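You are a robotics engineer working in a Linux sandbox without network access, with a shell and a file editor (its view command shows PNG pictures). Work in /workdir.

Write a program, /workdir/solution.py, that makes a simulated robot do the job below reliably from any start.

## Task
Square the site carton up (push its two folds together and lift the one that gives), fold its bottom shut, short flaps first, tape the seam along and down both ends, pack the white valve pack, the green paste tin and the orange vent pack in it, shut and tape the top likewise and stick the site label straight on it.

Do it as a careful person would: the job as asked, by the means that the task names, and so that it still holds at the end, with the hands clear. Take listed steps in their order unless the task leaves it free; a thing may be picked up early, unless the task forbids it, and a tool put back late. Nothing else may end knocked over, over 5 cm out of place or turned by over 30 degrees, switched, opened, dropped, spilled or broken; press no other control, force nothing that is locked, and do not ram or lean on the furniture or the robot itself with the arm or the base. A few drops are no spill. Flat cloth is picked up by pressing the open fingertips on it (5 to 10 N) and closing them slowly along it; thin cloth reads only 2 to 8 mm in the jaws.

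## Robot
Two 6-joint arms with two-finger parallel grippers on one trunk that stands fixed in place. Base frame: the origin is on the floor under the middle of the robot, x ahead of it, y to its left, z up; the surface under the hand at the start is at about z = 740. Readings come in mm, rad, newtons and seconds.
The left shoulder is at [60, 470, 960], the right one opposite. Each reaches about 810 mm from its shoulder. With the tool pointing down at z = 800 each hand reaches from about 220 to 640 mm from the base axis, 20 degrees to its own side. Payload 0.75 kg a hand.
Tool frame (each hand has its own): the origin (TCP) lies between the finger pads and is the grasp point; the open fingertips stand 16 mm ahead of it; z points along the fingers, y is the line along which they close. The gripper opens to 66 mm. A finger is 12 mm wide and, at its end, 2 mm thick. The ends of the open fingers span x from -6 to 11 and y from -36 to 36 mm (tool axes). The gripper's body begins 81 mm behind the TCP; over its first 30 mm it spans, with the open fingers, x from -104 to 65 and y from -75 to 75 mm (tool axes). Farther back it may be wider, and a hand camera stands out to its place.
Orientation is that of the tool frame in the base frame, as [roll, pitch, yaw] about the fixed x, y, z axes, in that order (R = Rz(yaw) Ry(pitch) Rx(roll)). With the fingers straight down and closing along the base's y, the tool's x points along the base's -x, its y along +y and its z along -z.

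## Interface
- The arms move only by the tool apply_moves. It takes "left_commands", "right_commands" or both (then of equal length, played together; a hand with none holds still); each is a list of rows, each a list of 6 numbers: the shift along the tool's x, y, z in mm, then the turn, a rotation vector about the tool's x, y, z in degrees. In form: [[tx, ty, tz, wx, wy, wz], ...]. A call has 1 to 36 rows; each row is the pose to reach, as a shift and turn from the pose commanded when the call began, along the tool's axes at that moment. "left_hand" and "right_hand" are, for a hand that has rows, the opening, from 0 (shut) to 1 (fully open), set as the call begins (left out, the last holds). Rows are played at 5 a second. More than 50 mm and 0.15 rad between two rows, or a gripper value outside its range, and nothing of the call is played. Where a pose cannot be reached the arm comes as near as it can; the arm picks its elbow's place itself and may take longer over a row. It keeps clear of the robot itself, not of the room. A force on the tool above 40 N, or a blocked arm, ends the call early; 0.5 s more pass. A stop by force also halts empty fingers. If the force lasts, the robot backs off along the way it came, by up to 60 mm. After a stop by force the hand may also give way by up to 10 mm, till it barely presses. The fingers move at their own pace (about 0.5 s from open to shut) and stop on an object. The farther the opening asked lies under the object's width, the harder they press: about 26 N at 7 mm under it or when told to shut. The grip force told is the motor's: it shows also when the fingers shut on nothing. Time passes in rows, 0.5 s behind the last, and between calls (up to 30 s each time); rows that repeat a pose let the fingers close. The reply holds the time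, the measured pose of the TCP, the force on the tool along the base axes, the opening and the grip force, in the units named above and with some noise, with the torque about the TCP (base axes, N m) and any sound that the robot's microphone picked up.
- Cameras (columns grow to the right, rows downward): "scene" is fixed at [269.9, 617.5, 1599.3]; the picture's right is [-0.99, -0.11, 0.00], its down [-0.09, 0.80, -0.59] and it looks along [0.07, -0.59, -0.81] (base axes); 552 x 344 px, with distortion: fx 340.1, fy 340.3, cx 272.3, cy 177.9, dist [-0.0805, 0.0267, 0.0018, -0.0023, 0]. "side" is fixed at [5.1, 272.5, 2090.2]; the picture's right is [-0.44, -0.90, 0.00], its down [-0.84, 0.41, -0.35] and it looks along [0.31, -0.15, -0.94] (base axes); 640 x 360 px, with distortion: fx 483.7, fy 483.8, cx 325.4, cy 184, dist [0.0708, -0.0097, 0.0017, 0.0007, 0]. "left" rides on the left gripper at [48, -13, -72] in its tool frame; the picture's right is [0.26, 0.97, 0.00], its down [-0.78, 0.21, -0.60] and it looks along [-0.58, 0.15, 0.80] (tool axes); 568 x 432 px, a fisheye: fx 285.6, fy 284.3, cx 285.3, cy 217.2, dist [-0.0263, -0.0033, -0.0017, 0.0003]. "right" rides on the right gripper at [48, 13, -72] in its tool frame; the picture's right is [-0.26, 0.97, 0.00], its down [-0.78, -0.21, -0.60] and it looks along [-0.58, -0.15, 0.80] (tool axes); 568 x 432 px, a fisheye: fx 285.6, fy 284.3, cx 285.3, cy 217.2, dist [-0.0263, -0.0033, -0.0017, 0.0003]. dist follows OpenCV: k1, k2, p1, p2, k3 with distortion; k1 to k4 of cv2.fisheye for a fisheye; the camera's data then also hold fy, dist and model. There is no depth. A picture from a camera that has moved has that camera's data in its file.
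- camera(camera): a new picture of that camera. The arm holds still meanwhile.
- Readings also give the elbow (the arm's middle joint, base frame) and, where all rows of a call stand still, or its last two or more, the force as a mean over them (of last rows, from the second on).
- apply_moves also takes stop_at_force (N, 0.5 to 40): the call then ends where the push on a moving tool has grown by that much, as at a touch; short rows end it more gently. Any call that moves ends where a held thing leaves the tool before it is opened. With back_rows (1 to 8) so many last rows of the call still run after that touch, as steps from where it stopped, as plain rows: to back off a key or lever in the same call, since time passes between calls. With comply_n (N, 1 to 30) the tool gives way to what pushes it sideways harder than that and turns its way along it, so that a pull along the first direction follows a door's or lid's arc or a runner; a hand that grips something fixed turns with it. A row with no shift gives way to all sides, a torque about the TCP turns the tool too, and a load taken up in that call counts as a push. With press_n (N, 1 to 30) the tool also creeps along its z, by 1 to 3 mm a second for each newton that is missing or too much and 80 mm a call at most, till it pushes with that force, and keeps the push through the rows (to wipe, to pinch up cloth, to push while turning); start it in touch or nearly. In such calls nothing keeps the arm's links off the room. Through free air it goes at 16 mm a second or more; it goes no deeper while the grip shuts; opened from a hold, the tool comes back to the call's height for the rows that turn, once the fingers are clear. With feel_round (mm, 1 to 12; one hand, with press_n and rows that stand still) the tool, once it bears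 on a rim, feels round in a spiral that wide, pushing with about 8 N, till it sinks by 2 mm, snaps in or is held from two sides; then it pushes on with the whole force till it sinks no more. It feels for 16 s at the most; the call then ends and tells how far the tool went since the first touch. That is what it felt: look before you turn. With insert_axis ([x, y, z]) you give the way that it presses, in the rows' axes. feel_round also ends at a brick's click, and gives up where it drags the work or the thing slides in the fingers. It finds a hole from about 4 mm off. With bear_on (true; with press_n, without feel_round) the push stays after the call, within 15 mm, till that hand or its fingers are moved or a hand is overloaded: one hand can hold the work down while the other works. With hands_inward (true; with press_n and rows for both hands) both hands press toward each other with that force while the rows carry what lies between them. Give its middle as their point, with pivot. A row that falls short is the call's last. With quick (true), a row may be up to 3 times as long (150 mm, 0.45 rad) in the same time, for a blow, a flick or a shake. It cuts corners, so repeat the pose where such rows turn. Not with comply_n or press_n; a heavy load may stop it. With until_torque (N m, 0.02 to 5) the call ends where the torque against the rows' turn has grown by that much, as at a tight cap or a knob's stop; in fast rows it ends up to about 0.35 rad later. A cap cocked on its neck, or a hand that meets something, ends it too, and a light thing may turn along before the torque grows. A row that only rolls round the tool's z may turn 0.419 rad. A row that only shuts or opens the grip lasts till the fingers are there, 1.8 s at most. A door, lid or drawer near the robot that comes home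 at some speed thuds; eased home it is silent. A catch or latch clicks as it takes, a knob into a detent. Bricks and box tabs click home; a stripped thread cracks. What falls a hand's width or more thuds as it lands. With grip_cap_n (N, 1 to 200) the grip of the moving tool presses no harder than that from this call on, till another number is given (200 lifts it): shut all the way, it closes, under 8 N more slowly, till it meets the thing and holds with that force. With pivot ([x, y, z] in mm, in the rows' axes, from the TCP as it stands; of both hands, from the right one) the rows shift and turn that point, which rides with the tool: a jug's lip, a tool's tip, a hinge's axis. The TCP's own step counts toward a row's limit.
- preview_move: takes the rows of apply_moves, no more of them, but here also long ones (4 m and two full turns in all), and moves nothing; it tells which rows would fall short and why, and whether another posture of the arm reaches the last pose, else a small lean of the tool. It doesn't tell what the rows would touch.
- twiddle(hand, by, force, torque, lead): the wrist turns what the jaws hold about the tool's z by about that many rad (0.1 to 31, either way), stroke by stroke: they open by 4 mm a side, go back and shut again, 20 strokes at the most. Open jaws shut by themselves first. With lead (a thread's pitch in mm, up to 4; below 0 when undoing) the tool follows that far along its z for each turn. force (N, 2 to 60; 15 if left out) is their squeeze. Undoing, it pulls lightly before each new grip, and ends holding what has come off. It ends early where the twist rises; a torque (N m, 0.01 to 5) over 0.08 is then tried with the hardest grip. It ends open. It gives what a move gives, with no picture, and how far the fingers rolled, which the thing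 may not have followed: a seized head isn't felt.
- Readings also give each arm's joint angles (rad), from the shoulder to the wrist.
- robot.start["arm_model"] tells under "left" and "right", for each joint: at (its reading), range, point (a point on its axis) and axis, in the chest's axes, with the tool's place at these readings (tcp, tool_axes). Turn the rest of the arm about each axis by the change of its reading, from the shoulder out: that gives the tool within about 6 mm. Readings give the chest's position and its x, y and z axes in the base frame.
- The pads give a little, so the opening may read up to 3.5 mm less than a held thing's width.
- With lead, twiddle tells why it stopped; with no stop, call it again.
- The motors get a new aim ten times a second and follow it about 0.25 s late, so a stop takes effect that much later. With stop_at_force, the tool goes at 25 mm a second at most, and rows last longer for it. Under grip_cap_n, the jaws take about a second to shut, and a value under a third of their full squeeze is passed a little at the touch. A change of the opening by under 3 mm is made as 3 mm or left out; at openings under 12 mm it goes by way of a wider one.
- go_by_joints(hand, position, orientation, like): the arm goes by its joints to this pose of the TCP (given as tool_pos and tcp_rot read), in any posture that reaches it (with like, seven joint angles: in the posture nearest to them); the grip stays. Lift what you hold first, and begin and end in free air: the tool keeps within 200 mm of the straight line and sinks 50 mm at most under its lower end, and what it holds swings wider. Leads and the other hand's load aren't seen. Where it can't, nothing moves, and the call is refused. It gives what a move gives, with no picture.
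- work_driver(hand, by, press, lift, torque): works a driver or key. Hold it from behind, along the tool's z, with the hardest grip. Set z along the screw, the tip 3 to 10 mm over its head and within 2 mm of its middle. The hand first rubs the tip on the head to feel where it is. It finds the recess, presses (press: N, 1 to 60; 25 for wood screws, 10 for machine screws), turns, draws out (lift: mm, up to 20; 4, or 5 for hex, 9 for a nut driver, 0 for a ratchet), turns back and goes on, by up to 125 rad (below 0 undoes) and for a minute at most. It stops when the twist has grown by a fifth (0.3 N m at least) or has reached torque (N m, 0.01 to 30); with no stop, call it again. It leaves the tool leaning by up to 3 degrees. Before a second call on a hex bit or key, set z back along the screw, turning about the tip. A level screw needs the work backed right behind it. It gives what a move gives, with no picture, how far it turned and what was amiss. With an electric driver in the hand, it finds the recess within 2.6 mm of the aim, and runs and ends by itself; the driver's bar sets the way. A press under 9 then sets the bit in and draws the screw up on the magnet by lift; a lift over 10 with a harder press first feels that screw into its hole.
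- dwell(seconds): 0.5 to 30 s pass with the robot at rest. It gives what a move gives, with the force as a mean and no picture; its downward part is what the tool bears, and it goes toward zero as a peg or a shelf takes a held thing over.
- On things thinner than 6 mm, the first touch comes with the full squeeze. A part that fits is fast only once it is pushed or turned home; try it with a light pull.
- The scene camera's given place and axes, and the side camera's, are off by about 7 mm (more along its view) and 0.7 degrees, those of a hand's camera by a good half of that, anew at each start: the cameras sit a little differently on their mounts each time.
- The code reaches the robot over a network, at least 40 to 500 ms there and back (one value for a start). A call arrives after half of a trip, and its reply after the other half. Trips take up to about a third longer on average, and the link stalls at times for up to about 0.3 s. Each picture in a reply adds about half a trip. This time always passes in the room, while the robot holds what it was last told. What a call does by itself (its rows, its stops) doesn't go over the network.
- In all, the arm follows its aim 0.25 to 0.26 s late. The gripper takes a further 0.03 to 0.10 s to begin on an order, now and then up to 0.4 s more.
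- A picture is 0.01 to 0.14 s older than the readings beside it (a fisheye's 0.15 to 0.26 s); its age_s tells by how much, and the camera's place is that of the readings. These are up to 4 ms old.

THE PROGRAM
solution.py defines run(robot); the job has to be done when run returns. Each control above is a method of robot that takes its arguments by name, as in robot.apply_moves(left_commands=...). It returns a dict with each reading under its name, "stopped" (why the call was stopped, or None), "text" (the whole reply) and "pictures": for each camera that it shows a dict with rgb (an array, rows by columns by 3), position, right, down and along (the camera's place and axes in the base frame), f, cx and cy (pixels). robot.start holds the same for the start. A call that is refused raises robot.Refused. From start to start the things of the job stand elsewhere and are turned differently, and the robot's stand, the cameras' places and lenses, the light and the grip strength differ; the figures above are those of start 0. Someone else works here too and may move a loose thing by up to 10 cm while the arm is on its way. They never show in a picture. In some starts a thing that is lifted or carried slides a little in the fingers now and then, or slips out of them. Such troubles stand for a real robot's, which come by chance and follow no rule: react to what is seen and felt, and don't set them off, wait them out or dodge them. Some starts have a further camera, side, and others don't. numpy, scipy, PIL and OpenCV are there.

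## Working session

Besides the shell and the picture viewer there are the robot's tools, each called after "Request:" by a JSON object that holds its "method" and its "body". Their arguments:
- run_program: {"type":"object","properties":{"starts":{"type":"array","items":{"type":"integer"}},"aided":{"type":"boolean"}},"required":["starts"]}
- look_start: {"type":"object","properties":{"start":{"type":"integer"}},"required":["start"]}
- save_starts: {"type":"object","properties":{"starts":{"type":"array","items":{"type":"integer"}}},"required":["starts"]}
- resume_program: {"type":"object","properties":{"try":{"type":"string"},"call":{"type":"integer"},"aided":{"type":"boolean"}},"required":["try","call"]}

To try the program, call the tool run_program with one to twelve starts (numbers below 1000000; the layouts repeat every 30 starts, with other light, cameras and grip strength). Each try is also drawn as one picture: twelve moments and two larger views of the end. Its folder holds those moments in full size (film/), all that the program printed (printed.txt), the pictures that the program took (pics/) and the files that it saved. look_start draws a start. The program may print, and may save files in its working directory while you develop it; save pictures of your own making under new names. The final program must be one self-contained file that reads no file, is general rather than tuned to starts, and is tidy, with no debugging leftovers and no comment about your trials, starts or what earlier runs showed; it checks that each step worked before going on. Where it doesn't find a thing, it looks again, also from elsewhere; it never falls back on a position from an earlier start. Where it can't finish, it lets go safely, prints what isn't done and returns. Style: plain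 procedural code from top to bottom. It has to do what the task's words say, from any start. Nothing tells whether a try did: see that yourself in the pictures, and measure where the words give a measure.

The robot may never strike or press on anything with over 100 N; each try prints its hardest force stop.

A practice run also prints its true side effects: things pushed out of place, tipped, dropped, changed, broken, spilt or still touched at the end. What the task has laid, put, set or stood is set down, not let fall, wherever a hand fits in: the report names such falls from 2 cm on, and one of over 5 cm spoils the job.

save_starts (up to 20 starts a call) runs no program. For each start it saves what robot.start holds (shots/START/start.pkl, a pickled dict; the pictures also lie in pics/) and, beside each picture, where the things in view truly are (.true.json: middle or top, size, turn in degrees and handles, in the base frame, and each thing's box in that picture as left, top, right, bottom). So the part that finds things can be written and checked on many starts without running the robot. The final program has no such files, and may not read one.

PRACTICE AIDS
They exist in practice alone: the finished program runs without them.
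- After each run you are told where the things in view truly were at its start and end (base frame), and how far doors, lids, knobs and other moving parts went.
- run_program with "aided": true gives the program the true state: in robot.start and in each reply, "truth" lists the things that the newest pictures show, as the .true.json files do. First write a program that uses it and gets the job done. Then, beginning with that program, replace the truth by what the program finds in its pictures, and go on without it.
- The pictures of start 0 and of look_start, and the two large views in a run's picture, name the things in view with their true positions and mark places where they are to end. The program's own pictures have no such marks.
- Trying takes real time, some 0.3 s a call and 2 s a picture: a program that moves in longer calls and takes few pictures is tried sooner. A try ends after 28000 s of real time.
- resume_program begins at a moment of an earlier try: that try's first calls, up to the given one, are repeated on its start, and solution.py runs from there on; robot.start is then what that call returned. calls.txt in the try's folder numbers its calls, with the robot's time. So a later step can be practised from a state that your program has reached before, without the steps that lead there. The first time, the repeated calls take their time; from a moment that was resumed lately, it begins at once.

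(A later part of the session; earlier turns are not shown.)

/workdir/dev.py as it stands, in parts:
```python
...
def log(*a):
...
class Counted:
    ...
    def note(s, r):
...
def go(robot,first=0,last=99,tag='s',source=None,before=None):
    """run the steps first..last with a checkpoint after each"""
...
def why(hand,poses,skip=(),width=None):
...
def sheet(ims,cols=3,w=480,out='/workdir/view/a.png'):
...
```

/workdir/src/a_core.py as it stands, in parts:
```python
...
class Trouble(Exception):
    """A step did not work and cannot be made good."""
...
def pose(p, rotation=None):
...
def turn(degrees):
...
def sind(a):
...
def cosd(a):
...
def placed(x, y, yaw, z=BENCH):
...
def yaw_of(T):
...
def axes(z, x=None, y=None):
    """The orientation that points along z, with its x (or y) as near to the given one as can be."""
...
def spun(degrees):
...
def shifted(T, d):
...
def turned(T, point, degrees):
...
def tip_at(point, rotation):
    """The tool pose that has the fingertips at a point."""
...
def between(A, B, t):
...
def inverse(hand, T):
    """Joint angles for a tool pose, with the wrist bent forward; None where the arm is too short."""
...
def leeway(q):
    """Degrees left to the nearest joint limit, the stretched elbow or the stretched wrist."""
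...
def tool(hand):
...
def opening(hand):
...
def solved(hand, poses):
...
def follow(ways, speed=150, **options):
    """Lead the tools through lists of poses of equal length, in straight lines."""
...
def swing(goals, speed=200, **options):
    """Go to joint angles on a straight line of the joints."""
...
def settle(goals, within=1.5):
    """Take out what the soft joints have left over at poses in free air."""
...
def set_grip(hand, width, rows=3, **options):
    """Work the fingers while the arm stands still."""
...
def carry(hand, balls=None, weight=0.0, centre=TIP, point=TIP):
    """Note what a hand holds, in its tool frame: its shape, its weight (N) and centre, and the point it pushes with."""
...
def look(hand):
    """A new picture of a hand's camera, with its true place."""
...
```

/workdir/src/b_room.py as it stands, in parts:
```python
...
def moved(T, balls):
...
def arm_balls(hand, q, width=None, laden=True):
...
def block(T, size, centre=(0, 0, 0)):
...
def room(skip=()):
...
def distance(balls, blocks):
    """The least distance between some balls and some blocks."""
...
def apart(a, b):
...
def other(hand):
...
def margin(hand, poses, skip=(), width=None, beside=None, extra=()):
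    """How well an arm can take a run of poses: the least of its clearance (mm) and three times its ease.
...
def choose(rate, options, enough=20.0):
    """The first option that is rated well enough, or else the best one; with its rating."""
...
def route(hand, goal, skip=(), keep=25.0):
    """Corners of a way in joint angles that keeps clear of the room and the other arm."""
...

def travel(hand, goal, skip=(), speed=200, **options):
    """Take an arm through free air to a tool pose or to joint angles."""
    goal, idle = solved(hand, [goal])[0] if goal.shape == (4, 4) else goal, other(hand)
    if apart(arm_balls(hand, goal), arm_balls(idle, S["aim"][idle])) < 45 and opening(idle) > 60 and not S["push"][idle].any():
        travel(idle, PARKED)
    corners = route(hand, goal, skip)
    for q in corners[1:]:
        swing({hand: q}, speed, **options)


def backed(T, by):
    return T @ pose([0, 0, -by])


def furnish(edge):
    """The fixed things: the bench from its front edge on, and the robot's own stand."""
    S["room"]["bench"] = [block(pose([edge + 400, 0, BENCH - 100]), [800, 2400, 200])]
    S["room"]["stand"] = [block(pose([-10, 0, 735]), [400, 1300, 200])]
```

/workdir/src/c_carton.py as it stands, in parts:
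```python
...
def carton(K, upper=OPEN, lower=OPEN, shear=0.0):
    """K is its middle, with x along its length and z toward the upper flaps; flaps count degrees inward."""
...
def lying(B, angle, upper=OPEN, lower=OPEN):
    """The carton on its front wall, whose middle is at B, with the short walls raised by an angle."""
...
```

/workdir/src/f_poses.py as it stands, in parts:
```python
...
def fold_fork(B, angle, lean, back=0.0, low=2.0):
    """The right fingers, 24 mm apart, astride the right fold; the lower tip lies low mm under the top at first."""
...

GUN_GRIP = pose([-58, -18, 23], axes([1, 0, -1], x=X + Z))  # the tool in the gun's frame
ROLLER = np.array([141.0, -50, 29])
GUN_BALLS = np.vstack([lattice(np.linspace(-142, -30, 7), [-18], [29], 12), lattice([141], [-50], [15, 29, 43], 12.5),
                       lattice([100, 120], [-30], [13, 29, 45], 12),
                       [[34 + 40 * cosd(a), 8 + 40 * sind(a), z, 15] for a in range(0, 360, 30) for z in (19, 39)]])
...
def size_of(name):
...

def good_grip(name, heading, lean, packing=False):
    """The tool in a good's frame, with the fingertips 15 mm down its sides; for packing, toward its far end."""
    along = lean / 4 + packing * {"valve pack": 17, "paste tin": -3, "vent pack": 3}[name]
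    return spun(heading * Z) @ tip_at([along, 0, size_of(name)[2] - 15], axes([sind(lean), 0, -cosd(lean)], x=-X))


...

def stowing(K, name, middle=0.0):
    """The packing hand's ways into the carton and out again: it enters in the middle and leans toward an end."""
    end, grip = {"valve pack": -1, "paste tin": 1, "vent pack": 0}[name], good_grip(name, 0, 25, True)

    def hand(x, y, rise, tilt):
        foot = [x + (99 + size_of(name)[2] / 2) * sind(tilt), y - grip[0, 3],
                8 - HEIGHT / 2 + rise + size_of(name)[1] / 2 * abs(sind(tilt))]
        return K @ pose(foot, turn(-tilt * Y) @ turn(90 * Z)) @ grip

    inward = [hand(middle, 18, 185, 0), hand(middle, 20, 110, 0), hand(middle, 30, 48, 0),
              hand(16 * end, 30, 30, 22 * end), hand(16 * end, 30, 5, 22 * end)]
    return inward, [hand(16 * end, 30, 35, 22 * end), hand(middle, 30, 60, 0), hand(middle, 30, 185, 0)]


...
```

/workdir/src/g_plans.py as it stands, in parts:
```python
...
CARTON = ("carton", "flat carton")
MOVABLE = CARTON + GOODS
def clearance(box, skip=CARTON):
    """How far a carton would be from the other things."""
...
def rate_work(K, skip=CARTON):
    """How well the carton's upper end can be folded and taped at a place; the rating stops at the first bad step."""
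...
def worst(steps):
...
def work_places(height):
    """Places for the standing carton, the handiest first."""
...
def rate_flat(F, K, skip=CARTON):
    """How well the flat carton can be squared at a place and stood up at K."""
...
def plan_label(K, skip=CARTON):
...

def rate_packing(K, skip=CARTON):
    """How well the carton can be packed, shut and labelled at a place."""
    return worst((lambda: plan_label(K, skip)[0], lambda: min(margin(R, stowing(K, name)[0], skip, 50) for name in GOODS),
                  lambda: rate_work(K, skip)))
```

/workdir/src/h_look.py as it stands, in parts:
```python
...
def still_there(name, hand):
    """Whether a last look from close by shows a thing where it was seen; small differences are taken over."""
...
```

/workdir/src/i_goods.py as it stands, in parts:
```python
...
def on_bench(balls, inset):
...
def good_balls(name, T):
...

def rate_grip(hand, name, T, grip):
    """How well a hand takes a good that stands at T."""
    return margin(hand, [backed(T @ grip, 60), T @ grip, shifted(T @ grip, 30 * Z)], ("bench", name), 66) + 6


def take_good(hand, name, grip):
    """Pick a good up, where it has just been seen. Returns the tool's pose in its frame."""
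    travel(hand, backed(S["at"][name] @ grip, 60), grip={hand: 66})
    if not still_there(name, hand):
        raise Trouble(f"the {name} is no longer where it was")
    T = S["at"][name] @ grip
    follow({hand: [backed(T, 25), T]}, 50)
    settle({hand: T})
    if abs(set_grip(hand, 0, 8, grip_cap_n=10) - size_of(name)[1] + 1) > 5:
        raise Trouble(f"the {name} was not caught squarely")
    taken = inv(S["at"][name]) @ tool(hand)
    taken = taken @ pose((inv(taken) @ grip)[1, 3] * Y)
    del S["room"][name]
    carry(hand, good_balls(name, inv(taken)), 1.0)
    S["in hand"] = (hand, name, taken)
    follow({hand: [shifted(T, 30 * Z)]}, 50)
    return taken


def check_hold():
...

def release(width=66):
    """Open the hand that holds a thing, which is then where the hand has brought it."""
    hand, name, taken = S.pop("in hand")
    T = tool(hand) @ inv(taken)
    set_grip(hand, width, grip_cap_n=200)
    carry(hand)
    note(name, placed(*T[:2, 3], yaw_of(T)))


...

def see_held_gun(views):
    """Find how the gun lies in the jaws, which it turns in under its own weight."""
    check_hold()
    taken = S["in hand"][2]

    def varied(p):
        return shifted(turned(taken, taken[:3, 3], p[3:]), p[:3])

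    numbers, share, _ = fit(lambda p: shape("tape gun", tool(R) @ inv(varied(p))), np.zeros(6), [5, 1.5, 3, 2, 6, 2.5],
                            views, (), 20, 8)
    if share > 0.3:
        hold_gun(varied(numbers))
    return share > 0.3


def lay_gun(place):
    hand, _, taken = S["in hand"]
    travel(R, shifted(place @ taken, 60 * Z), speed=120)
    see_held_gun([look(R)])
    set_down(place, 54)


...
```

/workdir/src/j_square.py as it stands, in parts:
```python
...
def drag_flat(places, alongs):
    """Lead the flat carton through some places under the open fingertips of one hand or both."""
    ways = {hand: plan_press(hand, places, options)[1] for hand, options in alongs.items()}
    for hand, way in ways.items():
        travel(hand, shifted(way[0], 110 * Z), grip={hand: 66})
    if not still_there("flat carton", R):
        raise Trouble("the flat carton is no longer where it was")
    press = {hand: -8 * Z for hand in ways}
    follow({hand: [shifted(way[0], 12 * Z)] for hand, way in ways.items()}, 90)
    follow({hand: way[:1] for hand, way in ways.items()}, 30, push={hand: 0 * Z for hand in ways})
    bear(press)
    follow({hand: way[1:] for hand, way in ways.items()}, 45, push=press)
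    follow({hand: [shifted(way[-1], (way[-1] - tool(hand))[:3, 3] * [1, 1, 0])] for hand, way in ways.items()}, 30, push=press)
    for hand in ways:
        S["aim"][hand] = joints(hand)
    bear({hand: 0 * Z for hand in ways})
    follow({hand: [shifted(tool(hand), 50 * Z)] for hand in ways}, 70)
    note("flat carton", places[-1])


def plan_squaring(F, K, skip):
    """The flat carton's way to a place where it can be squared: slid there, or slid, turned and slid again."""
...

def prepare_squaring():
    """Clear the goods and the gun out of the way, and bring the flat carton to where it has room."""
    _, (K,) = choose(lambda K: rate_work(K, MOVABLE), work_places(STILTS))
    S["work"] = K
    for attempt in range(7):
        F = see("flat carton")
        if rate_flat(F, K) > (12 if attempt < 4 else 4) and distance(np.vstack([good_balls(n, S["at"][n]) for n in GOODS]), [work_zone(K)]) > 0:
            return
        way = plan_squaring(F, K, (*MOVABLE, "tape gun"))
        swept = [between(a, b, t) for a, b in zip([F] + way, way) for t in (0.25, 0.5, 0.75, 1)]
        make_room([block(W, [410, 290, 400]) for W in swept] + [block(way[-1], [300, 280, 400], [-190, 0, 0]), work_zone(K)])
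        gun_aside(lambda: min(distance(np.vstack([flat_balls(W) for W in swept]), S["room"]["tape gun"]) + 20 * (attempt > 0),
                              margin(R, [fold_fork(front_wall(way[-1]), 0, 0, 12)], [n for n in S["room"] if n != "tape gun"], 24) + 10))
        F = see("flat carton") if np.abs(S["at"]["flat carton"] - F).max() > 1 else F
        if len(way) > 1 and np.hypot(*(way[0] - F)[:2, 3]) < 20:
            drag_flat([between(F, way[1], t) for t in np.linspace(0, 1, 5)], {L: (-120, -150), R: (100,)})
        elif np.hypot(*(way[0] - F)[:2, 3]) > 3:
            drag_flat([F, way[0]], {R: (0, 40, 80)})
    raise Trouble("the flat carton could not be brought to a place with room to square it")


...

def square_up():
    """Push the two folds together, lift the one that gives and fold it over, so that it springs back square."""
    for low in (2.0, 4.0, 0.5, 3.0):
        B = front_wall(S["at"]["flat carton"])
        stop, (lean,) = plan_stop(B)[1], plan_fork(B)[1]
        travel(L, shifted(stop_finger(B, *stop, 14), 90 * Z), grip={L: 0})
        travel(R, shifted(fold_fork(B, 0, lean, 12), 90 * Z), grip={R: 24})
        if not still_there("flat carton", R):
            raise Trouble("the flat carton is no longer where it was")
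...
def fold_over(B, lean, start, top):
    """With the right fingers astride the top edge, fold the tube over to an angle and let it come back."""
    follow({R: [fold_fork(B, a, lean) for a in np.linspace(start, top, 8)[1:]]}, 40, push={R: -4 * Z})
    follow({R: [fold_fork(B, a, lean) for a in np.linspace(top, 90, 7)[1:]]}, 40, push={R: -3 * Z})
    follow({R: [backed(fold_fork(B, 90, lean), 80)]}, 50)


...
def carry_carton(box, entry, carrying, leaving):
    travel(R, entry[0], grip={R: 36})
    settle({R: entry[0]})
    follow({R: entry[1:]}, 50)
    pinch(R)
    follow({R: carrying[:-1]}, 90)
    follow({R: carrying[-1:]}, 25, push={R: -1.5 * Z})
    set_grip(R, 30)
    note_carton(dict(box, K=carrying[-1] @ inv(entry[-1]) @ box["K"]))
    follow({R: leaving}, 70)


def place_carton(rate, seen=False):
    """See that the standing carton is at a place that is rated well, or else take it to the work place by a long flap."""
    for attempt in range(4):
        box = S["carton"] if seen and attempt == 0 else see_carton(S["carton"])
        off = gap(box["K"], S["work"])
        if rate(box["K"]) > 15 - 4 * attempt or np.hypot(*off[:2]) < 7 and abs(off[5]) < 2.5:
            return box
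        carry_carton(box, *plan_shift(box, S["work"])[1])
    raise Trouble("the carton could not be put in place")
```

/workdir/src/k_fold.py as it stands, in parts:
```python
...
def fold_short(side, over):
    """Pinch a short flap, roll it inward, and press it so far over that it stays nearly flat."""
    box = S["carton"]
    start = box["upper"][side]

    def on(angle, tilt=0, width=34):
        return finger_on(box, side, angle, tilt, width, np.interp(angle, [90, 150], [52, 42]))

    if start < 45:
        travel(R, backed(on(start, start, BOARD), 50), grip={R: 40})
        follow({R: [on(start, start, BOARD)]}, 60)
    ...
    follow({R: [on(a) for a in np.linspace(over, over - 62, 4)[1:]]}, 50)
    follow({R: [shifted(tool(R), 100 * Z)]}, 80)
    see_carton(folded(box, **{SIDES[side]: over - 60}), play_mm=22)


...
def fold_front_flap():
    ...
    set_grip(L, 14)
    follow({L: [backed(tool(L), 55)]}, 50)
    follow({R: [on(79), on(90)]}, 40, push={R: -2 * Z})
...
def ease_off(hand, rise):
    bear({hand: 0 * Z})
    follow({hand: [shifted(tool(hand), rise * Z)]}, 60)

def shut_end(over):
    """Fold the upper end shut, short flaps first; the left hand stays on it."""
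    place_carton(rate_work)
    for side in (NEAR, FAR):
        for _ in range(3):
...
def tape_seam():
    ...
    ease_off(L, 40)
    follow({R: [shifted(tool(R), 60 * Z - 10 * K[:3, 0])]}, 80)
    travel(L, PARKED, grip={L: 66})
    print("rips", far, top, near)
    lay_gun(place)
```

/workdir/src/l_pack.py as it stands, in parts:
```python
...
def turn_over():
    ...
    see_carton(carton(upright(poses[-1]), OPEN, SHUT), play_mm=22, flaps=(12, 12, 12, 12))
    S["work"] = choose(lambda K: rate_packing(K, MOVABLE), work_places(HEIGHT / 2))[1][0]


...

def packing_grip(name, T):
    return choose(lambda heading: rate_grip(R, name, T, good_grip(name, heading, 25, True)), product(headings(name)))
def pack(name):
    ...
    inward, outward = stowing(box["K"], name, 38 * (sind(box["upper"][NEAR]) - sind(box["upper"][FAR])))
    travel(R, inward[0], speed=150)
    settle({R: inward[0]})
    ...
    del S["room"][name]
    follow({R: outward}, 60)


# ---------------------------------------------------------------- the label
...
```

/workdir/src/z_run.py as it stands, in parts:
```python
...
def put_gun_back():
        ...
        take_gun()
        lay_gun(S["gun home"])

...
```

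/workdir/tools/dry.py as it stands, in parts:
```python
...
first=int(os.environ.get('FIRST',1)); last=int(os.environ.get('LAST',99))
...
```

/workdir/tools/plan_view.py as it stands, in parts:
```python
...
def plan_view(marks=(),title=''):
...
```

```bash
cd /workdir && python - <<'EOF'
def sub(p,a,b):
    s=open(p).read(); assert a in s,(p,a); open(p,'w').write(s.replace(a,b))
def cut(p,a,b,new):
    s=open(p).read(); i=s.index(a); j=s.index(b,i) if b else len(s); open(p,'w').write(s[:i]+new+s[j:])
cut('src/b_room.py','def travel','def backed','''def make_way(hand, poses):
    """Park the other arm, if it is idle and would be in the way at some poses."""
    idle = other(hand)
    if opening(idle) > 60 and not S["push"][idle].any():
        beside = arm_balls(idle, S["aim"][idle])
        if min(apart(arm_balls(hand, q), beside) for q in solved(hand, poses)) < 45:
            travel(idle, PARKED)


def travel(hand, goal, skip=(), speed=200, then=(), **options):
    """Take an arm through free air to joint angles, or to a tool pose from which it then goes on through others."""
    if goal.shape == (4, 4):
        make_way(hand, [goal, *then])
        goal = solved(hand, [goal])[0]
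    for q in route(hand, goal, skip)[1:]:
        swing({hand: q}, speed, **options)


''')
cut('src/f_poses.py','def good_grip','def stowing','''def good_grip(name, heading, lean, slide=0.0, roll=0.0, depth=15.0):
    """The tool in a good's frame, with the fingertips some way down its sides."""
    rotation = turn(roll * X) @ axes([sind(lean), 0, -cosd(lean)], x=-X)
    return spun(heading * Z) @ tip_at([lean / 4 + slide, 0, size_of(name)[2] - depth], rotation)


def packing_grip(name, heading=0):
    return good_grip(name, heading, 25, {"valve pack": 17, "paste tin": -3, "vent pack": 3}[name])


def headings(name):
    return range(0, 360, 15) if name == "paste tin" else (0, 180)


''')
sub('src/f_poses.py','[name], good_grip(name, 0, 25, True)','[name], packing_grip(name)')
sub('src/f_poses.py','''GUN_GRIP = pose([-58, -18, 23], axes([1, 0, -1], x=X + Z))  # the tool in the gun's frame
''','''def gun_grip(slant):
    """The tool in the gun's frame, on its handle and slanted toward its nose."""
    return pose([-58, -18, 23], axes([sind(slant), 0, -cosd(slant)], x=X))


GUN_GRIP = gun_grip(45)
''')
cut('src/g_plans.py','def rate_packing',None,'''def plan_packing(skip):
    """A place for packing, far enough to the right for both hands to reach the bench beside it."""
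    def rate(K):
        return min(clearance(carton(K, lower=SHUT), skip) - 10, *(margin(R, stowing(K, name)[0], skip, 50) for name in GOODS))

    places = product((-275, -260, -245, -230), max(455, S["edge"] + 130) + np.array([0, 20, -20]), (-55, -65, -45))
    return choose(rate, [(placed(x, y, yaw, BENCH + HEIGHT / 2),) for y, x, yaw in places])[1][0]


def plan_work(height, skip):
    return choose(lambda K: worst((lambda: rate_work(K, skip), lambda: plan_label(K, skip)[0] if height < HEIGHT else 99)),
                  work_places(height))[1][0]
''')
cut('src/i_goods.py','def rate_grip','def take_good','''def spread_for(name):
    return min(66, size_of(name)[1] + 17)


def rate_grip(hand, name, T, grip):
    """How well a hand takes a good that stands at T."""
    return margin(hand, [backed(T @ grip, 60), T @ grip, shifted(T @ grip, 30 * Z)], ("bench", name), spread_for(name))


def grips_for(name):
    """The hands and grips that can take a good where it stands; awkward ones only if no plain one has room."""
    slide, rated = {"valve pack": 22, "paste tin": 6, "vent pack": 9}[name], []
    for depth, roll, along in product((15, 11), (0, 10, -10), (0, slide, -slide)):
        for lean, hand, heading in product((0, 24, 12, 36, 48), (L, R), headings(name)):
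            grip = good_grip(name, heading, lean, along, roll, depth)
            rated.append((rate_grip(hand, name, S["at"][name], grip) - abs(roll) / 3 + (depth - 15) / 2, hand, grip))
        if sum(rating > 12 for rating, hand, _ in rated if hand == L) > 3:
            break
    least = max(min(12, max(rating for rating, hand, _ in rated if hand == L) - 4), -6)
    return [(hand, grip) for rating, hand, grip in rated if rating > least][:16]


''')
sub('src/i_goods.py','''grip), 60), grip={hand: 66})''' if False else '''travel(hand, backed(S["at"][name] @ grip, 60), grip={hand: 66})''','''travel(hand, backed(S["at"][name] @ grip, 60), grip={hand: spread_for(name)})''')
cut('src/i_goods.py','def release','def see_held_gun','''def release():
    """Open the hand that holds a thing, which is then where the hand has brought it."""
    hand, name, taken = S.pop("in hand")
    T = tool(hand) @ inv(taken)
    set_grip(hand, 54 if name == "tape gun" else spread_for(name), grip_cap_n=200)
    carry(hand)
    note(name, placed(*T[:2, 3], yaw_of(T)))


def set_down(place):
    """Put the thing in the hand on the bench, and lift the hand off."""
    hand, _, taken = S["in hand"]
    T = place @ taken
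    travel(hand, shifted(T, 30 * Z), speed=130)
    check_hold()
    follow({hand: [shifted(T, 8 * Z)]}, 50)
    follow({hand: [shifted(T, -1 * Z)]}, 20, push={hand: -1.5 * Z})
    release()
    follow({hand: [shifted(T, 65 * Z)]}, 70)
    set_grip(hand, 66, 1)


def move_good(name, suits):
    """Take a good to the nearest free place that suits. False if no hand can do so at present."""
    T, things, grips = S["at"][name], room(("bench", "stand", name)), grips_for(name)
    spots = sorted(product(np.arange(S["edge"] + 40, 620, 20), range(-120, 560, 20)), key=lambda p: np.hypot(*(p - T[:2, 3])))
    for (x, y), spin in product(spots, (0, 25, -25, 50, -50, 75, -75, 100, -100, 125, -125)) if grips else ():
        place = placed(x, y, yaw_of(T) + spin)
        balls = good_balls(name, place)
        if on_bench(balls, 10) and distance(balls, things) > 30 and suits(place):
            rating, (hand, grip) = choose(lambda hand, grip: rate_grip(hand, name, place, grip), grips, 10)
            if rating >= 10:
                take_good(hand, name, grip)
                set_down(place)
                return True
    return False


def make_room(zones):
    """Move the goods and the gun out of some blocks."""
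    def clear(name, T, by):
        return distance(good_balls(name, T), zones) > by

    while blocking := [name for name in GOODS if not clear(name, S["at"][name], 0)]:
        for name in blocking:
            see(name)
            if clear(name, S["at"][name], 0) or move_good(name, lambda T: clear(name, T, 15)):
                break
        else:
            raise Trouble("the goods cannot be moved out of the carton's way")
    G = S["at"]["tape gun"]
    if distance(moved(G, GUN_BALLS), zones) < 0 or rate_gun(G, GUN_GRIP) < 10:
        take_gun()
        places = product(np.arange(S["edge"] + 130, 600, 25), range(-720, -440, 25), (15, 25, 5))
        places = sorted(places, key=lambda p: np.hypot(*(p[:2] - G[:2, 3])) + abs(p[2] - 15))
        lay_gun([placed(*p) for p in places], lambda T: min(distance(moved(T, GUN_BALLS), zones) + 5, rate_gun(T, GUN_GRIP)))


def rate_gun(G, grip):
    return margin(R, [shifted(G @ grip, rise * Z) for rise in (0, 70)], ("bench", "tape gun"), 54)


def take_gun():
    """Pick the gun up by its handle; where the wrist needs it, the hand comes askew and the jaws turn the gun."""
    def askew(skew):
        G = S["at"]["tape gun"]
        return turned(G, at(G, GUN_GRIP[:3, 3]), skew * Z)

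    see("tape gun", (R,))
    _, (slant, skew) = choose(lambda slant, skew: rate_gun(askew(skew), gun_grip(slant)),
                              product((45, 39, 33), (0, 5, -5, 9, -9)), 8)
    travel(R, shifted(askew(skew) @ gun_grip(slant), 70 * Z), grip={R: 54})
    if not still_there("tape gun", R):
        raise Trouble("the tape gun is no longer where it was")
    T = askew(skew) @ gun_grip(slant)
    follow({R: [shifted(T, 35 * Z), T]}, 50)
    settle({R: T}, 1)
    if abs(set_grip(R, 0, 5, grip_cap_n=200) - 22) > 4:
        raise Trouble("the tape gun's handle was missed")
    S.setdefault("gun home", S["at"]["tape gun"])
    del S["room"]["tape gun"]
    hold_gun(gun_grip(slant))
    follow({R: [shifted(T, 45 * Z)]}, 40)


def hold_gun(taken):
    S["in hand"] = (R, "tape gun", taken)
    carry(R, moved(inv(taken), GUN_BALLS), 4.0, at(inv(taken), [15, -5, 29]), at(inv(taken), ROLLER))


''')
cut('src/i_goods.py','def lay_gun',None,'''def lay_gun(places, suits=lambda T: 99):
    """Lay the gun down at the first of some places that has room and suits."""
    def rate(T):
        balls = moved(T, GUN_BALLS)
        return worst((lambda: 99 if on_bench(balls[7:], 25) and on_bench(balls, -25) else -99, lambda: suits(T),
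                      lambda: distance(balls, room(("bench", "stand"))), lambda: rate_gun(T, S["in hand"][2])))

    _, (place,) = choose(rate, [(T,) for T in places], 18)
    travel(R, shifted(place @ S["in hand"][2], 60 * Z), speed=120)
    see_held_gun([look(R)])
    set_down(place)


def around(T):
    """Places close to one, the closest first."""
    options = sorted(product((0, 14, -14, 24), (0, -14, 14), (0, 6, -6, 12, -12)), key=lambda d: np.hypot(*d[:2]) + 2 * abs(d[2]))
    return [placed(T[0, 3] + dx, T[1, 3] + dy, yaw_of(T) + spin) for dx, dy, spin in options]
''')
cut('src/j_square.py','def prepare_squaring','def square_up','''def prepare_squaring():
    """Clear the goods and the gun out of the way, and bring the flat carton to where it has room."""
    loose = (*MOVABLE, "tape gun")
    K = S["work"] = plan_work(STILTS, loose)
    zones = [block(placed(K[0, 3] - 10, K[1, 3] + 15, 0), [420, 400, 400]), block(plan_packing(loose), [290, 240, 400])]
    for attempt in range(7):
        F = see("flat carton")
        way = [F] if rate_flat(F, K, loose) > (12 if attempt < 4 else 4) else plan_squaring(F, K, loose)
        swept = [between(a, b, t) for a, b in zip([F] + way, way) for t in (0.25, 0.5, 0.75, 1) if way[0] is not F]
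        make_room(zones + [block(W, [410, 290, 400]) for W in swept] + [block(way[-1], [640, 290, 400], [-50, 0, 0])])
        if way[0] is F:
            return
        if len(way) > 1 and np.hypot(*(way[0] - F)[:2, 3]) < 20:
            drag_flat([between(F, way[1], t) for t in np.linspace(0, 1, 5)], {L: (-120, -150), R: (100,)})
        elif np.hypot(*(way[0] - F)[:2, 3]) > 3:
            drag_flat([F, way[0]], {R: (0, 40, 80)})
    raise Trouble("the flat carton could not be brought to a place with room to square it")


''')
sub('src/j_square.py','travel(R, entry[0], grip={R: 36})','travel(R, entry[0], then=entry + carrying + leaving, grip={R: 36})')
sub('src/j_square.py','travel(hand, shifted(way[0], 110 * Z), grip={hand: 66})','travel(hand, shifted(way[0], 110 * Z), then=way * (len(ways) == 1), grip={hand: 66 if len(ways) == 1 else 58})')
sub('src/l_pack.py','''    S["work"] = choose(lambda K: rate_packing(K, MOVABLE), work_places(HEIGHT / 2))[1][0]
''','')
cut('src/l_pack.py','def packing_grip','    box = S["carton"]','''def plan_taking(name, T):
    return choose(lambda heading: rate_grip(R, name, T, packing_grip(name, heading)), product(headings(name)))


def pack(name):
    """Bring a good within the right hand's reach, and set it on the carton's floor."""
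    S["work"] = plan_packing(MOVABLE)
    place_carton(lambda K: 99 if np.hypot(*(K - S["work"])[:2, 3]) < 15 and abs(yaw_of(K) - yaw_of(S["work"])) < 6 else 0)
    for _ in range(5):
        rating, (heading,) = plan_taking(name, see(name))
        if rating > 6:
            break
        if not move_good(name, lambda T: plan_taking(name, T)[0] > 14):
            raise Trouble(f"the {name} cannot be brought within reach")
    take_good(R, name, packing_grip(name, heading))
''')
sub('src/l_pack.py','travel(R, inward[0], speed=150)','travel(R, inward[0], then=inward, speed=150)')
sub('src/l_pack.py','    follow({R: outward}, 60)\n','    follow({R: outward}, 60)\n    set_grip(R, 66, 1)\n')
sub('src/k_fold.py','    place_carton(rate_work)\n','    S["work"] = plan_work(S["carton"]["K"][2, 3] - BENCH, CARTON)\n    place_carton(rate_work)\n')
sub('src/k_fold.py','lay_gun(place)','lay_gun(around(place))')
sub('src/z_run.py','lay_gun(S["gun home"])','lay_gun(around(S["gun home"]))')
sub('src/z_run.py','> 12:','> 20:')
EOF
cat > tools/dryall.sh <<'EOF'
cd /workdir; (timeout 570 python tools/dry.py $(seq 0 2 28) > /tmp/d1.txt 2>&1 &  timeout 570 python tools/dry.py $(seq 1 2 29) > /tmp/d2.txt 2>&1; wait); cat /tmp/d1.txt /tmp/d2.txt | sed -E 's/ [0-9]+:[0-9]+\/[0-4]\b//g' | cut -c1-300
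EOF
sh tools/dryall.sh
```

```text
0 pics 87 1:147/11 7:76/6
2 pics 84
4 pics 84
6 pics 81 1:122/19
8 pics 87 7:72/5
     turn_over r:carton -3
10 pics 84 7:74/6
12 pics 81
14 pics 84
     move_good/take_good l:feeder 3
16 pics 90 1:168/20 7:92/5
     pack/travel r:feeder 2
18 pics 84
     move_good/take_good l:feeder 1
20 pics 9 
   FAILED 1 Trouble("the goods cannot be moved out of the carton's way") make_room:113 < prepare_squaring:46 < square:6 < <module>:36
22 pics 90 7:70/5
24 pics 87 7:74/5
26 pics 87 1:149/14
28 pics 84
1 pics 84 1:133/6
3 pics 86 7:64/7
5 pics 84 1:128/5 7:68/6
7 pics 84 7:72/5
9 pics 84
11 pics 84 7:74/5
13 pics 84
15 pics 87
17 pics 87
     move_good/take_good l:feeder 3
19 pics 81
21 pics 90 1:188/11
     square_up/fold_over r:carton -1
23 pics 84
     tape_seam/ease_off l:ease 4; turn_over r:carton -3
25 pics 84
27 pics 78
29 pics 12 
   FAILED 1 Trouble('the right arm cannot reach along its way') solved:308 < follow:318 < fold_over:109 < square_up:100 < square:7 < <module>:36
     square_up/fold_over r:carton -13
```

```bash
cd /workdir && cat > /tmp/t5.py <<'EOF'
import sys; sys.path.insert(0,'/workdir/tools'); sys.argv=['x','20']
exec(open('/workdir/tools/dry.py').read())
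from plan_view import *
for g in GOODS: print(g,S['at'][g][:2,3],[h for h,_ in grips_for(g)])
ims=[plan_view()]
sys.argv=['x','29']; exec(open('/workdir/tools/dry.py').read()); ims.append(plan_view())
B=S['carton']['K']@inv(lying(np.eye(4),90)['K']); print(B[:3,3],yaw_of(B))
for lean in(0,15,30): print(why(R,[fold_fork(B,a,lean) for a in(0,45,90,135,140)],('bench',*CARTON),24))
sheet(ims,2,640)
EOF
python /tmp/t5.py | cut -c1-250
```

```text
20 pics 9 
   FAILED 1 Trouble("the goods cannot be moved out of the carton's way") make_room:113 < prepare_squaring:46 < square:6 < <module>:36Traceback (most recent call last):
  File "/tmp/t5.py", line 6, in <module>
    sys.argv=['x','29']; exec(open('/workdir/tools/dry.py').read()); ims.append(plan_view())
                         ~~~~^^^^^^^^^^^^^^^^^^^^^^^^^^^^^^^^^^^^^^
  File "<string>", line 42, in <module>
TypeError: <lambda>() got an unexpected keyword argument 'flush'
```

View /workdir/view/a.png

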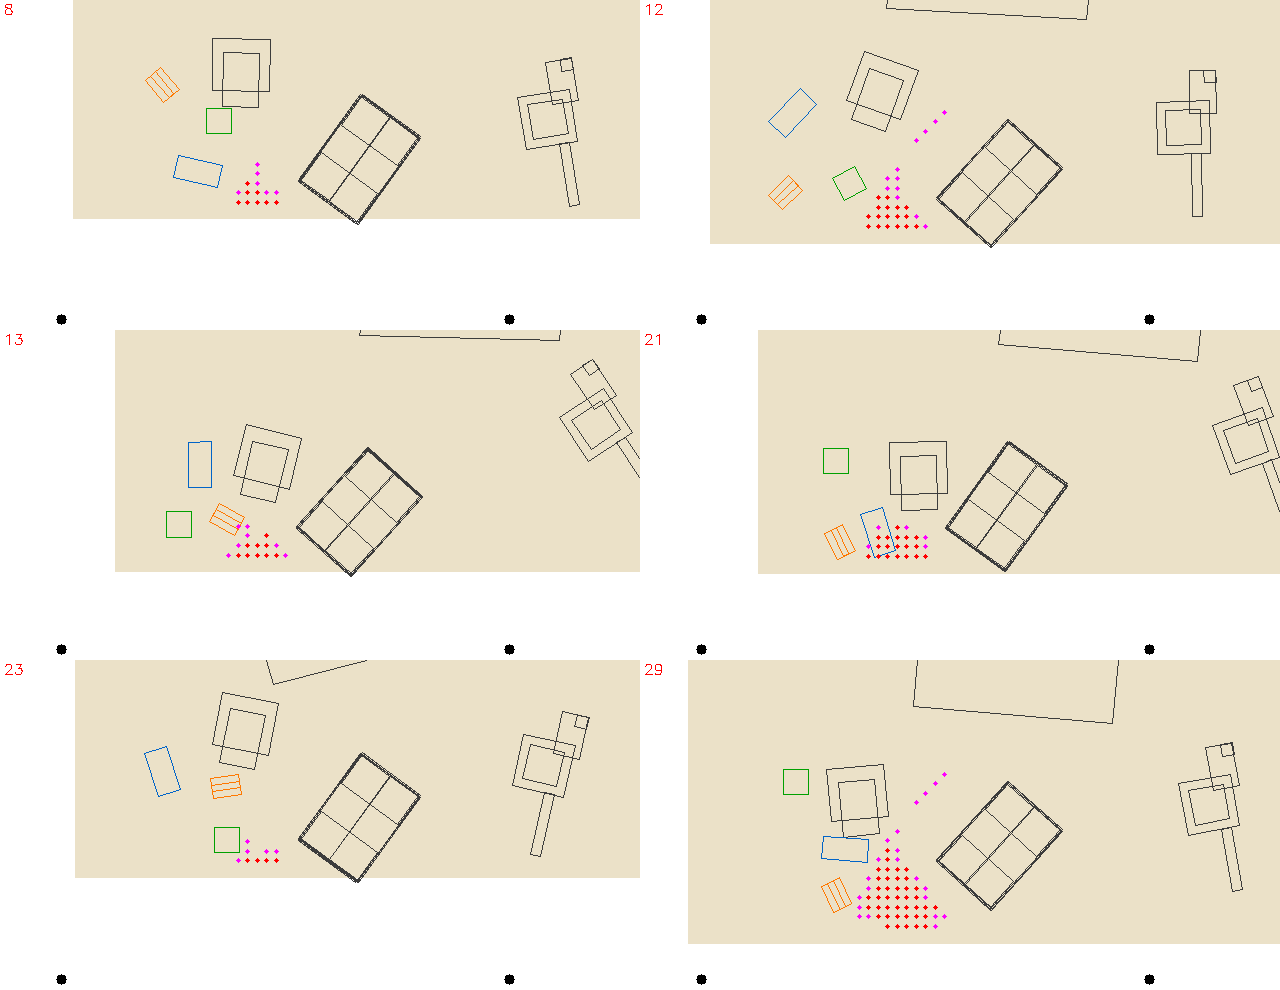

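```bash
cd /workdir && cat > /tmp/t5.py <<'EOF'
import sys,builtins; sys.argv=['x','20']; P=builtins.print
exec(open('/workdir/tools/dry.py').read())
for g in GOODS: P(g,S['at'][g][:2,3],yaw_of(S['at'][g]),[h for h,_ in grips_for(g)])
P(S['at']['flat carton'][:2,3],yaw_of(S['at']['flat carton']),S['work'][:2,3])
EOF
python /tmp/t5.py | cut -c1-250; cat > /tmp/t5.py <<'EOF'
import sys,builtins; sys.argv=['x','29']; P=builtins.print
exec(open('/workdir/tools/dry.py').read())
B=S['carton']['K']@inv(lying(np.eye(4),90)['K']); P(B[:3,3],yaw_of(B))
for lean in(0,15,30): P(why(R,[fold_fork(B,a,lean) for a in(0,45,90,100,110,120,135,140)],('bench',*CARTON),24))
EOF
python /tmp/t5.py | cut -c1-350
```

```text
20 pics 9 
   FAILED 1 Trouble("the goods cannot be moved out of the carton's way") make_room:113 < prepare_squaring:46 < square:6 < <module>:36
valve pack [382.  -41.9] 40.37532419116212 ['right', 'right', 'right', 'right', 'right', 'right', 'right', 'right', 'right', 'right', 'right', 'right', 'right', 'right', 'right', 'right']
paste tin [372.5 140. ] -2.6088213205062146e-06 ['left', 'left', 'left', 'left', 'left', 'left', 'left', 'left', 'left', 'left', 'left', 'left', 'left', 'left', 'left', 'left']
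vent pack [555.5 187.9] -74.58327840548499 ['left', 'left', 'left', 'left', 'left', 'left']
[ 476.3 -335. ] -96.16410032830325 [ 417.5 -155. ]
29 pics 12 
   FAILED 1 Trouble('the right arm cannot reach along its way') solved:308 < follow:318 < fold_over:109 < square_up:100 < square:7 < <module>:36
     square_up/fold_over r:carton -13
[ 419.8 -163.3  740. ] -73.78390868903897
tape gun:16 tape gun:76 ease(q2,q3=96,q5=73):110 ease(q2,q3=97,q5=68):111 ease(q2,q3=97,q5=64):111 ease(q2,q3=96,q5=61):109 ease(q2,q3=94,q5=57):106 ease(q2,q3=93,q5=56):104
tape gun:17 tape gun:76 ease(q2,q3=80,q5=90):86 ease(q2,q3=81,q5=87):87 ease(q2,q3=80,q5=84):86 ease(q2,q3=79,q5=81):85 ease(q2,q3=77,q5=78):81 ease(q2,q3=76,q5=77):79
ease(q2,q3=57,q5=99):28 ease(q5,q3=56,q5=112):41 ease(q5,q3=62,q5=108):54 ease(q5,q3=63,q5=105):60 ease(q5,q3=62,q5=103):59 ease(q2,q3=61,q5=101):56 ease(q2,q3=57,q5=100):51 ease(q2,q3=55,q5=99):49
```

```bash
cd /workdir && cat > tools/ed.py <<'EOF'
import os; os.chdir('/workdir')
def sub(p,a,b):
    p='src/'+p+'.py' if '.' not in p else p; s=open(p).read(); assert a in s,(p,a); open(p,'w').write(s.replace(a,b))
def cut(p,a,b,new):
    p='src/'+p+'.py' if '.' not in p else p; s=open(p).read(); i=s.index(a); j=s.index(b,i) if b else len(s); open(p,'w').write(s[:i]+new+s[j:])
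EOF
python - <<'EOF'
import sys; sys.path.insert(0,'/workdir/tools')
from ed import *
sub('i_goods','''    return [(hand, grip) for rating, hand, grip in rated if rating > least][:16]''','''    return sum(([(hand, grip) for rating, h, grip in rated if h == hand and rating > least][:12] for hand in SIDE), [])''')
sub('b_room','def furnish','''def withdraw(hand, back=0.0, rise=0.0, speed=70):
    """Draw a hand back along its fingers and then lift it, as far as its joints allow."""
    T = tool(hand)
    way = [backed(T, d) for d in np.arange(5, back + 1, 5)] + [shifted(backed(T, back), d * Z) for d in np.arange(5, rise + 1, 5)]
    way = [W for W in way if leeway(inverse(hand, W)) > 1]
    if way:
        follow({hand: way}, speed)


def furnish''')
sub('j_square','    follow({R: [backed(fold_fork(B, 90, lean), 80)]}, 50)','    withdraw(R, 30, 40, 50)')
sub('k_fold','    follow({R: [shifted(tool(R), 100 * Z)]}, 80)','    withdraw(R, 0, 100)')
sub('k_fold','    follow({L: [backed(tool(L), 55)]}, 50)','    withdraw(L, 55, 0, 50)')
sub('k_fold','    follow({hand: [shifted(tool(hand), rise * Z)]}, 60)','    withdraw(hand, 0, rise)')
sub('k_fold','    follow({R: [shifted(tool(R), 60 * Z - 10 * K[:3, 0])]}, 80)','    withdraw(R, 0, 60)')
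EOF
timeout 500 python tools/dry.py 20 29 | cut -c1-250
cat > solution.py <<'EOF'
import sys; sys.path.insert(0,'/workdir')
from dev import *
def run(robot): go(robot,1,3,source='cal')
EOF
```

```text
20 pics 81 1:139/3 2:31/0 3:123/1 4:130/2 5:69/1 6:96/1 7:72/3 8:82/3 9:150/1 10:128/1 11:117/1 12:0/0 13:4/0
29 pics 84 1:124/4 2:32/0 3:129/1 4:127/1 5:69/1 6:97/1 7:85/8 8:69/1 9:148/1 10:133/1 11:117/0 12:27/0 13:7/0
     square_up/fold_over r:carton -13
```

Request:
{"method": "resume_program", "body": {"try": "007_start4", "call": 48, "aided": true}}

```text
start 4: the program ran to its end; ended at 252 s after 81 calls; force stops 1, the hardest at 40 N; side effects: site carton back is still touched; site carton left is still touched; picture: runs/056_start4/film.png
truly, at the start (base frame, mm): site carton middle [415.0, -75.0, 742.0], turned -90.0 degrees; white valve pack middle [558.0, 272.0, 759.0], turned -89.0 degrees; site carton inside top [370.0, -75.0, 818.0], turned -90.0 degrees; green paste tin middle [315.0, 92.0, 758.0], turned 2.0 degrees; orange vent pack middle [402.0, 265.0, 756.0], turned -163.0 degrees; site label middle [530.0, 150.0, 815.0], turned -90.0 degrees; label feeder middle [556.0, 150.0, 777.0], turned -90.0 degrees; site carton left bottom flap middle [330.0, -40.0, 748.0], turned to 0.0 degrees (shut 90.0, open 0.0); site carton front bottom flap middle [326.0, -75.0, 742.0], turned to 0.0 degrees (shut 90.0, open 0.0); site carton back bottom flap middle [326.0, -225.0, 751.0], turned to 0.0 degrees (shut 90.0, open 0.0); site carton left wall middle [415.0, -40.0, 748.0], turned to 2.0 degrees (shut 90.0, open 0.0); site carton right bottom flap middle [330.0, -260.0, 744.0], turned to -0.0 degrees (shut 90.0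, open 0.0); site carton back wall middle [415.0, -225.0, 751.0], turned to 178.0 degrees (shut 90.0, open 0.0); site carton right wall middle [415.0, -260.0, 744.0], turned to 2.0 degrees (shut 90.0, open 0.0); site carton left top flap middle [500.0, -40.0, 748.0], turned to 0.0 degrees (shut 90.0, open 0.0); site carton front top flap middle [504.0, -75.0, 742.0], turned to 0.0 degrees (shut 90.0, open 0.0)
truly, at the end (base frame, mm): site carton middle [443.0, -125.0, 744.0], turned -92.0 degrees; white valve pack middle [558.0, 272.0, 759.0], turned -89.0 degrees; site carton inside top [398.0, -122.0, 821.0], turned -92.0 degrees; green paste tin middle [317.0, 224.0, 758.0], turned 27.0 degrees; orange vent pack middle [402.0, 265.0, 756.0], turned -163.0 degrees; site label middle [530.0, 150.0, 815.0], turned -90.0 degrees; site carton left wall middle [445.0, -69.0, 796.0], turned to 42.2 degrees (shut 90.0, open 0.0); site carton right wall middle [437.0, -291.0, 798.0], turned to 42.2 degrees (shut 90.0, open 0.0); site carton left bottom flap middle [360.0, -66.0, 796.0], turned to 0.0 degrees (shut 90.0, open 0.0); site carton left top flap middle [530.0, -72.0, 796.0], turned to 0.0 degrees (shut 90.0, open 0.0); site carton back wall middle [439.0, -234.0, 850.0], turned to 137.8 degrees (shut 90.0, open 0.0); site carton right top flap middle [521.0, -294.0, 798.0], turned to -0.0 degrees (shut 90.0, open 0.0); site carton right bottom flap middle [352.0, -288.0, 798.0], turned to -0.0 degrees (shut 90.0, open 0.0); site carton back top flap middle [527.0, -238.0, 850.0], turned to 0.0 degrees (shut 90.0, open 0.0); site carton back bottom flap middle [350.0, -231.0, 850.0], turned to 0.0 degrees (shut 90.0, open 0.0); site carton front bottom flap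 middle [354.0, -122.0, 744.0], turned to 0.0 degrees (shut 90.0, open 0.0)
truly, parts that move: site carton left bottom flap turns from 90 (shut) to 0 (open) degrees: 0 at the start, 0 to 0 on the way, 0 at the end; site carton front bottom flap turns from 90 (shut) to 0 (open) degrees: 0 at the start, 0 to 0 on the way, 0 at the end; site carton back bottom flap turns from 90 (shut) to 0 (open) degrees: 0 at the start, 0 to 0 on the way, 0 at the end; site carton left wall turns from 90 (shut) to 0 (open) degrees: 2 at the start, 2 to 42.2 on the way, 42.2 at the end; site carton right bottom flap turns from 90 (shut) to 0 (open) degrees: -0 at the start, -0 to -0 on the way, -0 at the end; site carton back wall turns from 90 (shut) to 0 (open) degrees: 178 at the start, 137.8 to 178 on the way, 137.8 at the end; site carton right wall turns from 90 (shut) to 0 (open) degrees: 2 at the start, 2 to 42.2 on the way, 42.2 at the end; site carton left top flap turns from 90 (shut) to 0 (open) degrees: 0 at the start, 0 to 0 on the way, 0 at the end
```

```bash
cd /workdir && cat runs/056_start4/log.txt | cut -c1-250; ls runs/056_start4/film runs/056_start4/pics
```

```text
  48 == 1 square the carton up t=102
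  54 prepare_squaring flat carton True [ 413. -153.] -90 err [-0.7  0.2] -0.3
  60 make_room paste tin True [315.  89.] 0 err [-0.7  0.4] 1.5
  64 take_good paste tin True [314.  91.] 0 err [-0.1 -0.9] 1.5
  76 take_gun tape gun True [ 413. -482.] 10 err [ 0.  -2.1] -0.2
  79 take_gun tape gun True [ 415. -482.] 10 err [-1.7 -1.9] -0.2
  88 held gun True off grip [-1.3 -0.3  1.1  0.1  1.2  1. ] roller err [ -6.2  -1.1 -21.9]
  98 drag_flat flat carton True [ 411. -155.] -89 err [0.8 2.2] -1.4
 111 prepare_squaring flat carton True [ 428. -210.] -92 err [-0.5  0.1] -0.1
 115 square_up flat carton True [ 426. -208.] -91 err [ 1.3 -2. ] -1.1
 128   [stopped: stopped in row 5 (right hand): the force on the tool passed its limit at 40 N (the reading square/square_up ]
 128 FAILED Trouble('stopped in row 5 (right hand): the force on the tool passed its limit at 40 N (the readings are from after the stop); the commanded pose is now the measured one') play:280 < follow:320 < square_up:96 < square:7 < <lambda>:109 < g
runs/056_start4/film:
00_100s.png
01_111s.png
02_120s.png
03_136s.png
04_144s.png
05_163s.png
06_174s.png
07_197s.png
08_208s.png
09_231s.png
10_244s.png
11_252s.png

runs/056_start4/pics:
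067_left.json
067_left.png
070_right.json
070_right.png
074_left.json
074_left.png
078_right.json
078_right.png
083_left.json
083_left.png
098_right.json
098_right.png
101_right.json
101_right.png
112_right.json
112_right.png
124_right.json
124_right.png
135_left.json
135_left.png
139_right.json
139_right.png
143_right.json
143_right.png
159_scene.json
159_scene.png
```

```bash
cd /workdir && python tools/mont.py view/a.png 2 600 runs/056_start4/film/10_244s.png runs/056_start4/pics/159_scene.png; tail -12 runs/056_start4/calls.txt | cut -c1-200
```

```text
118 232.1 s apply_moves
119 233.1 s apply_moves
120 235.0 s apply_moves
121 236.5 s apply_moves
122 239.0 s apply_moves
123 240.5 s apply_moves
124 242.6 s apply_moves
125 244.1 s apply_moves
126 245.6 s apply_moves
127 249.8 s apply_moves
128 251.4 s apply_moves
129 251.6 s camera
```

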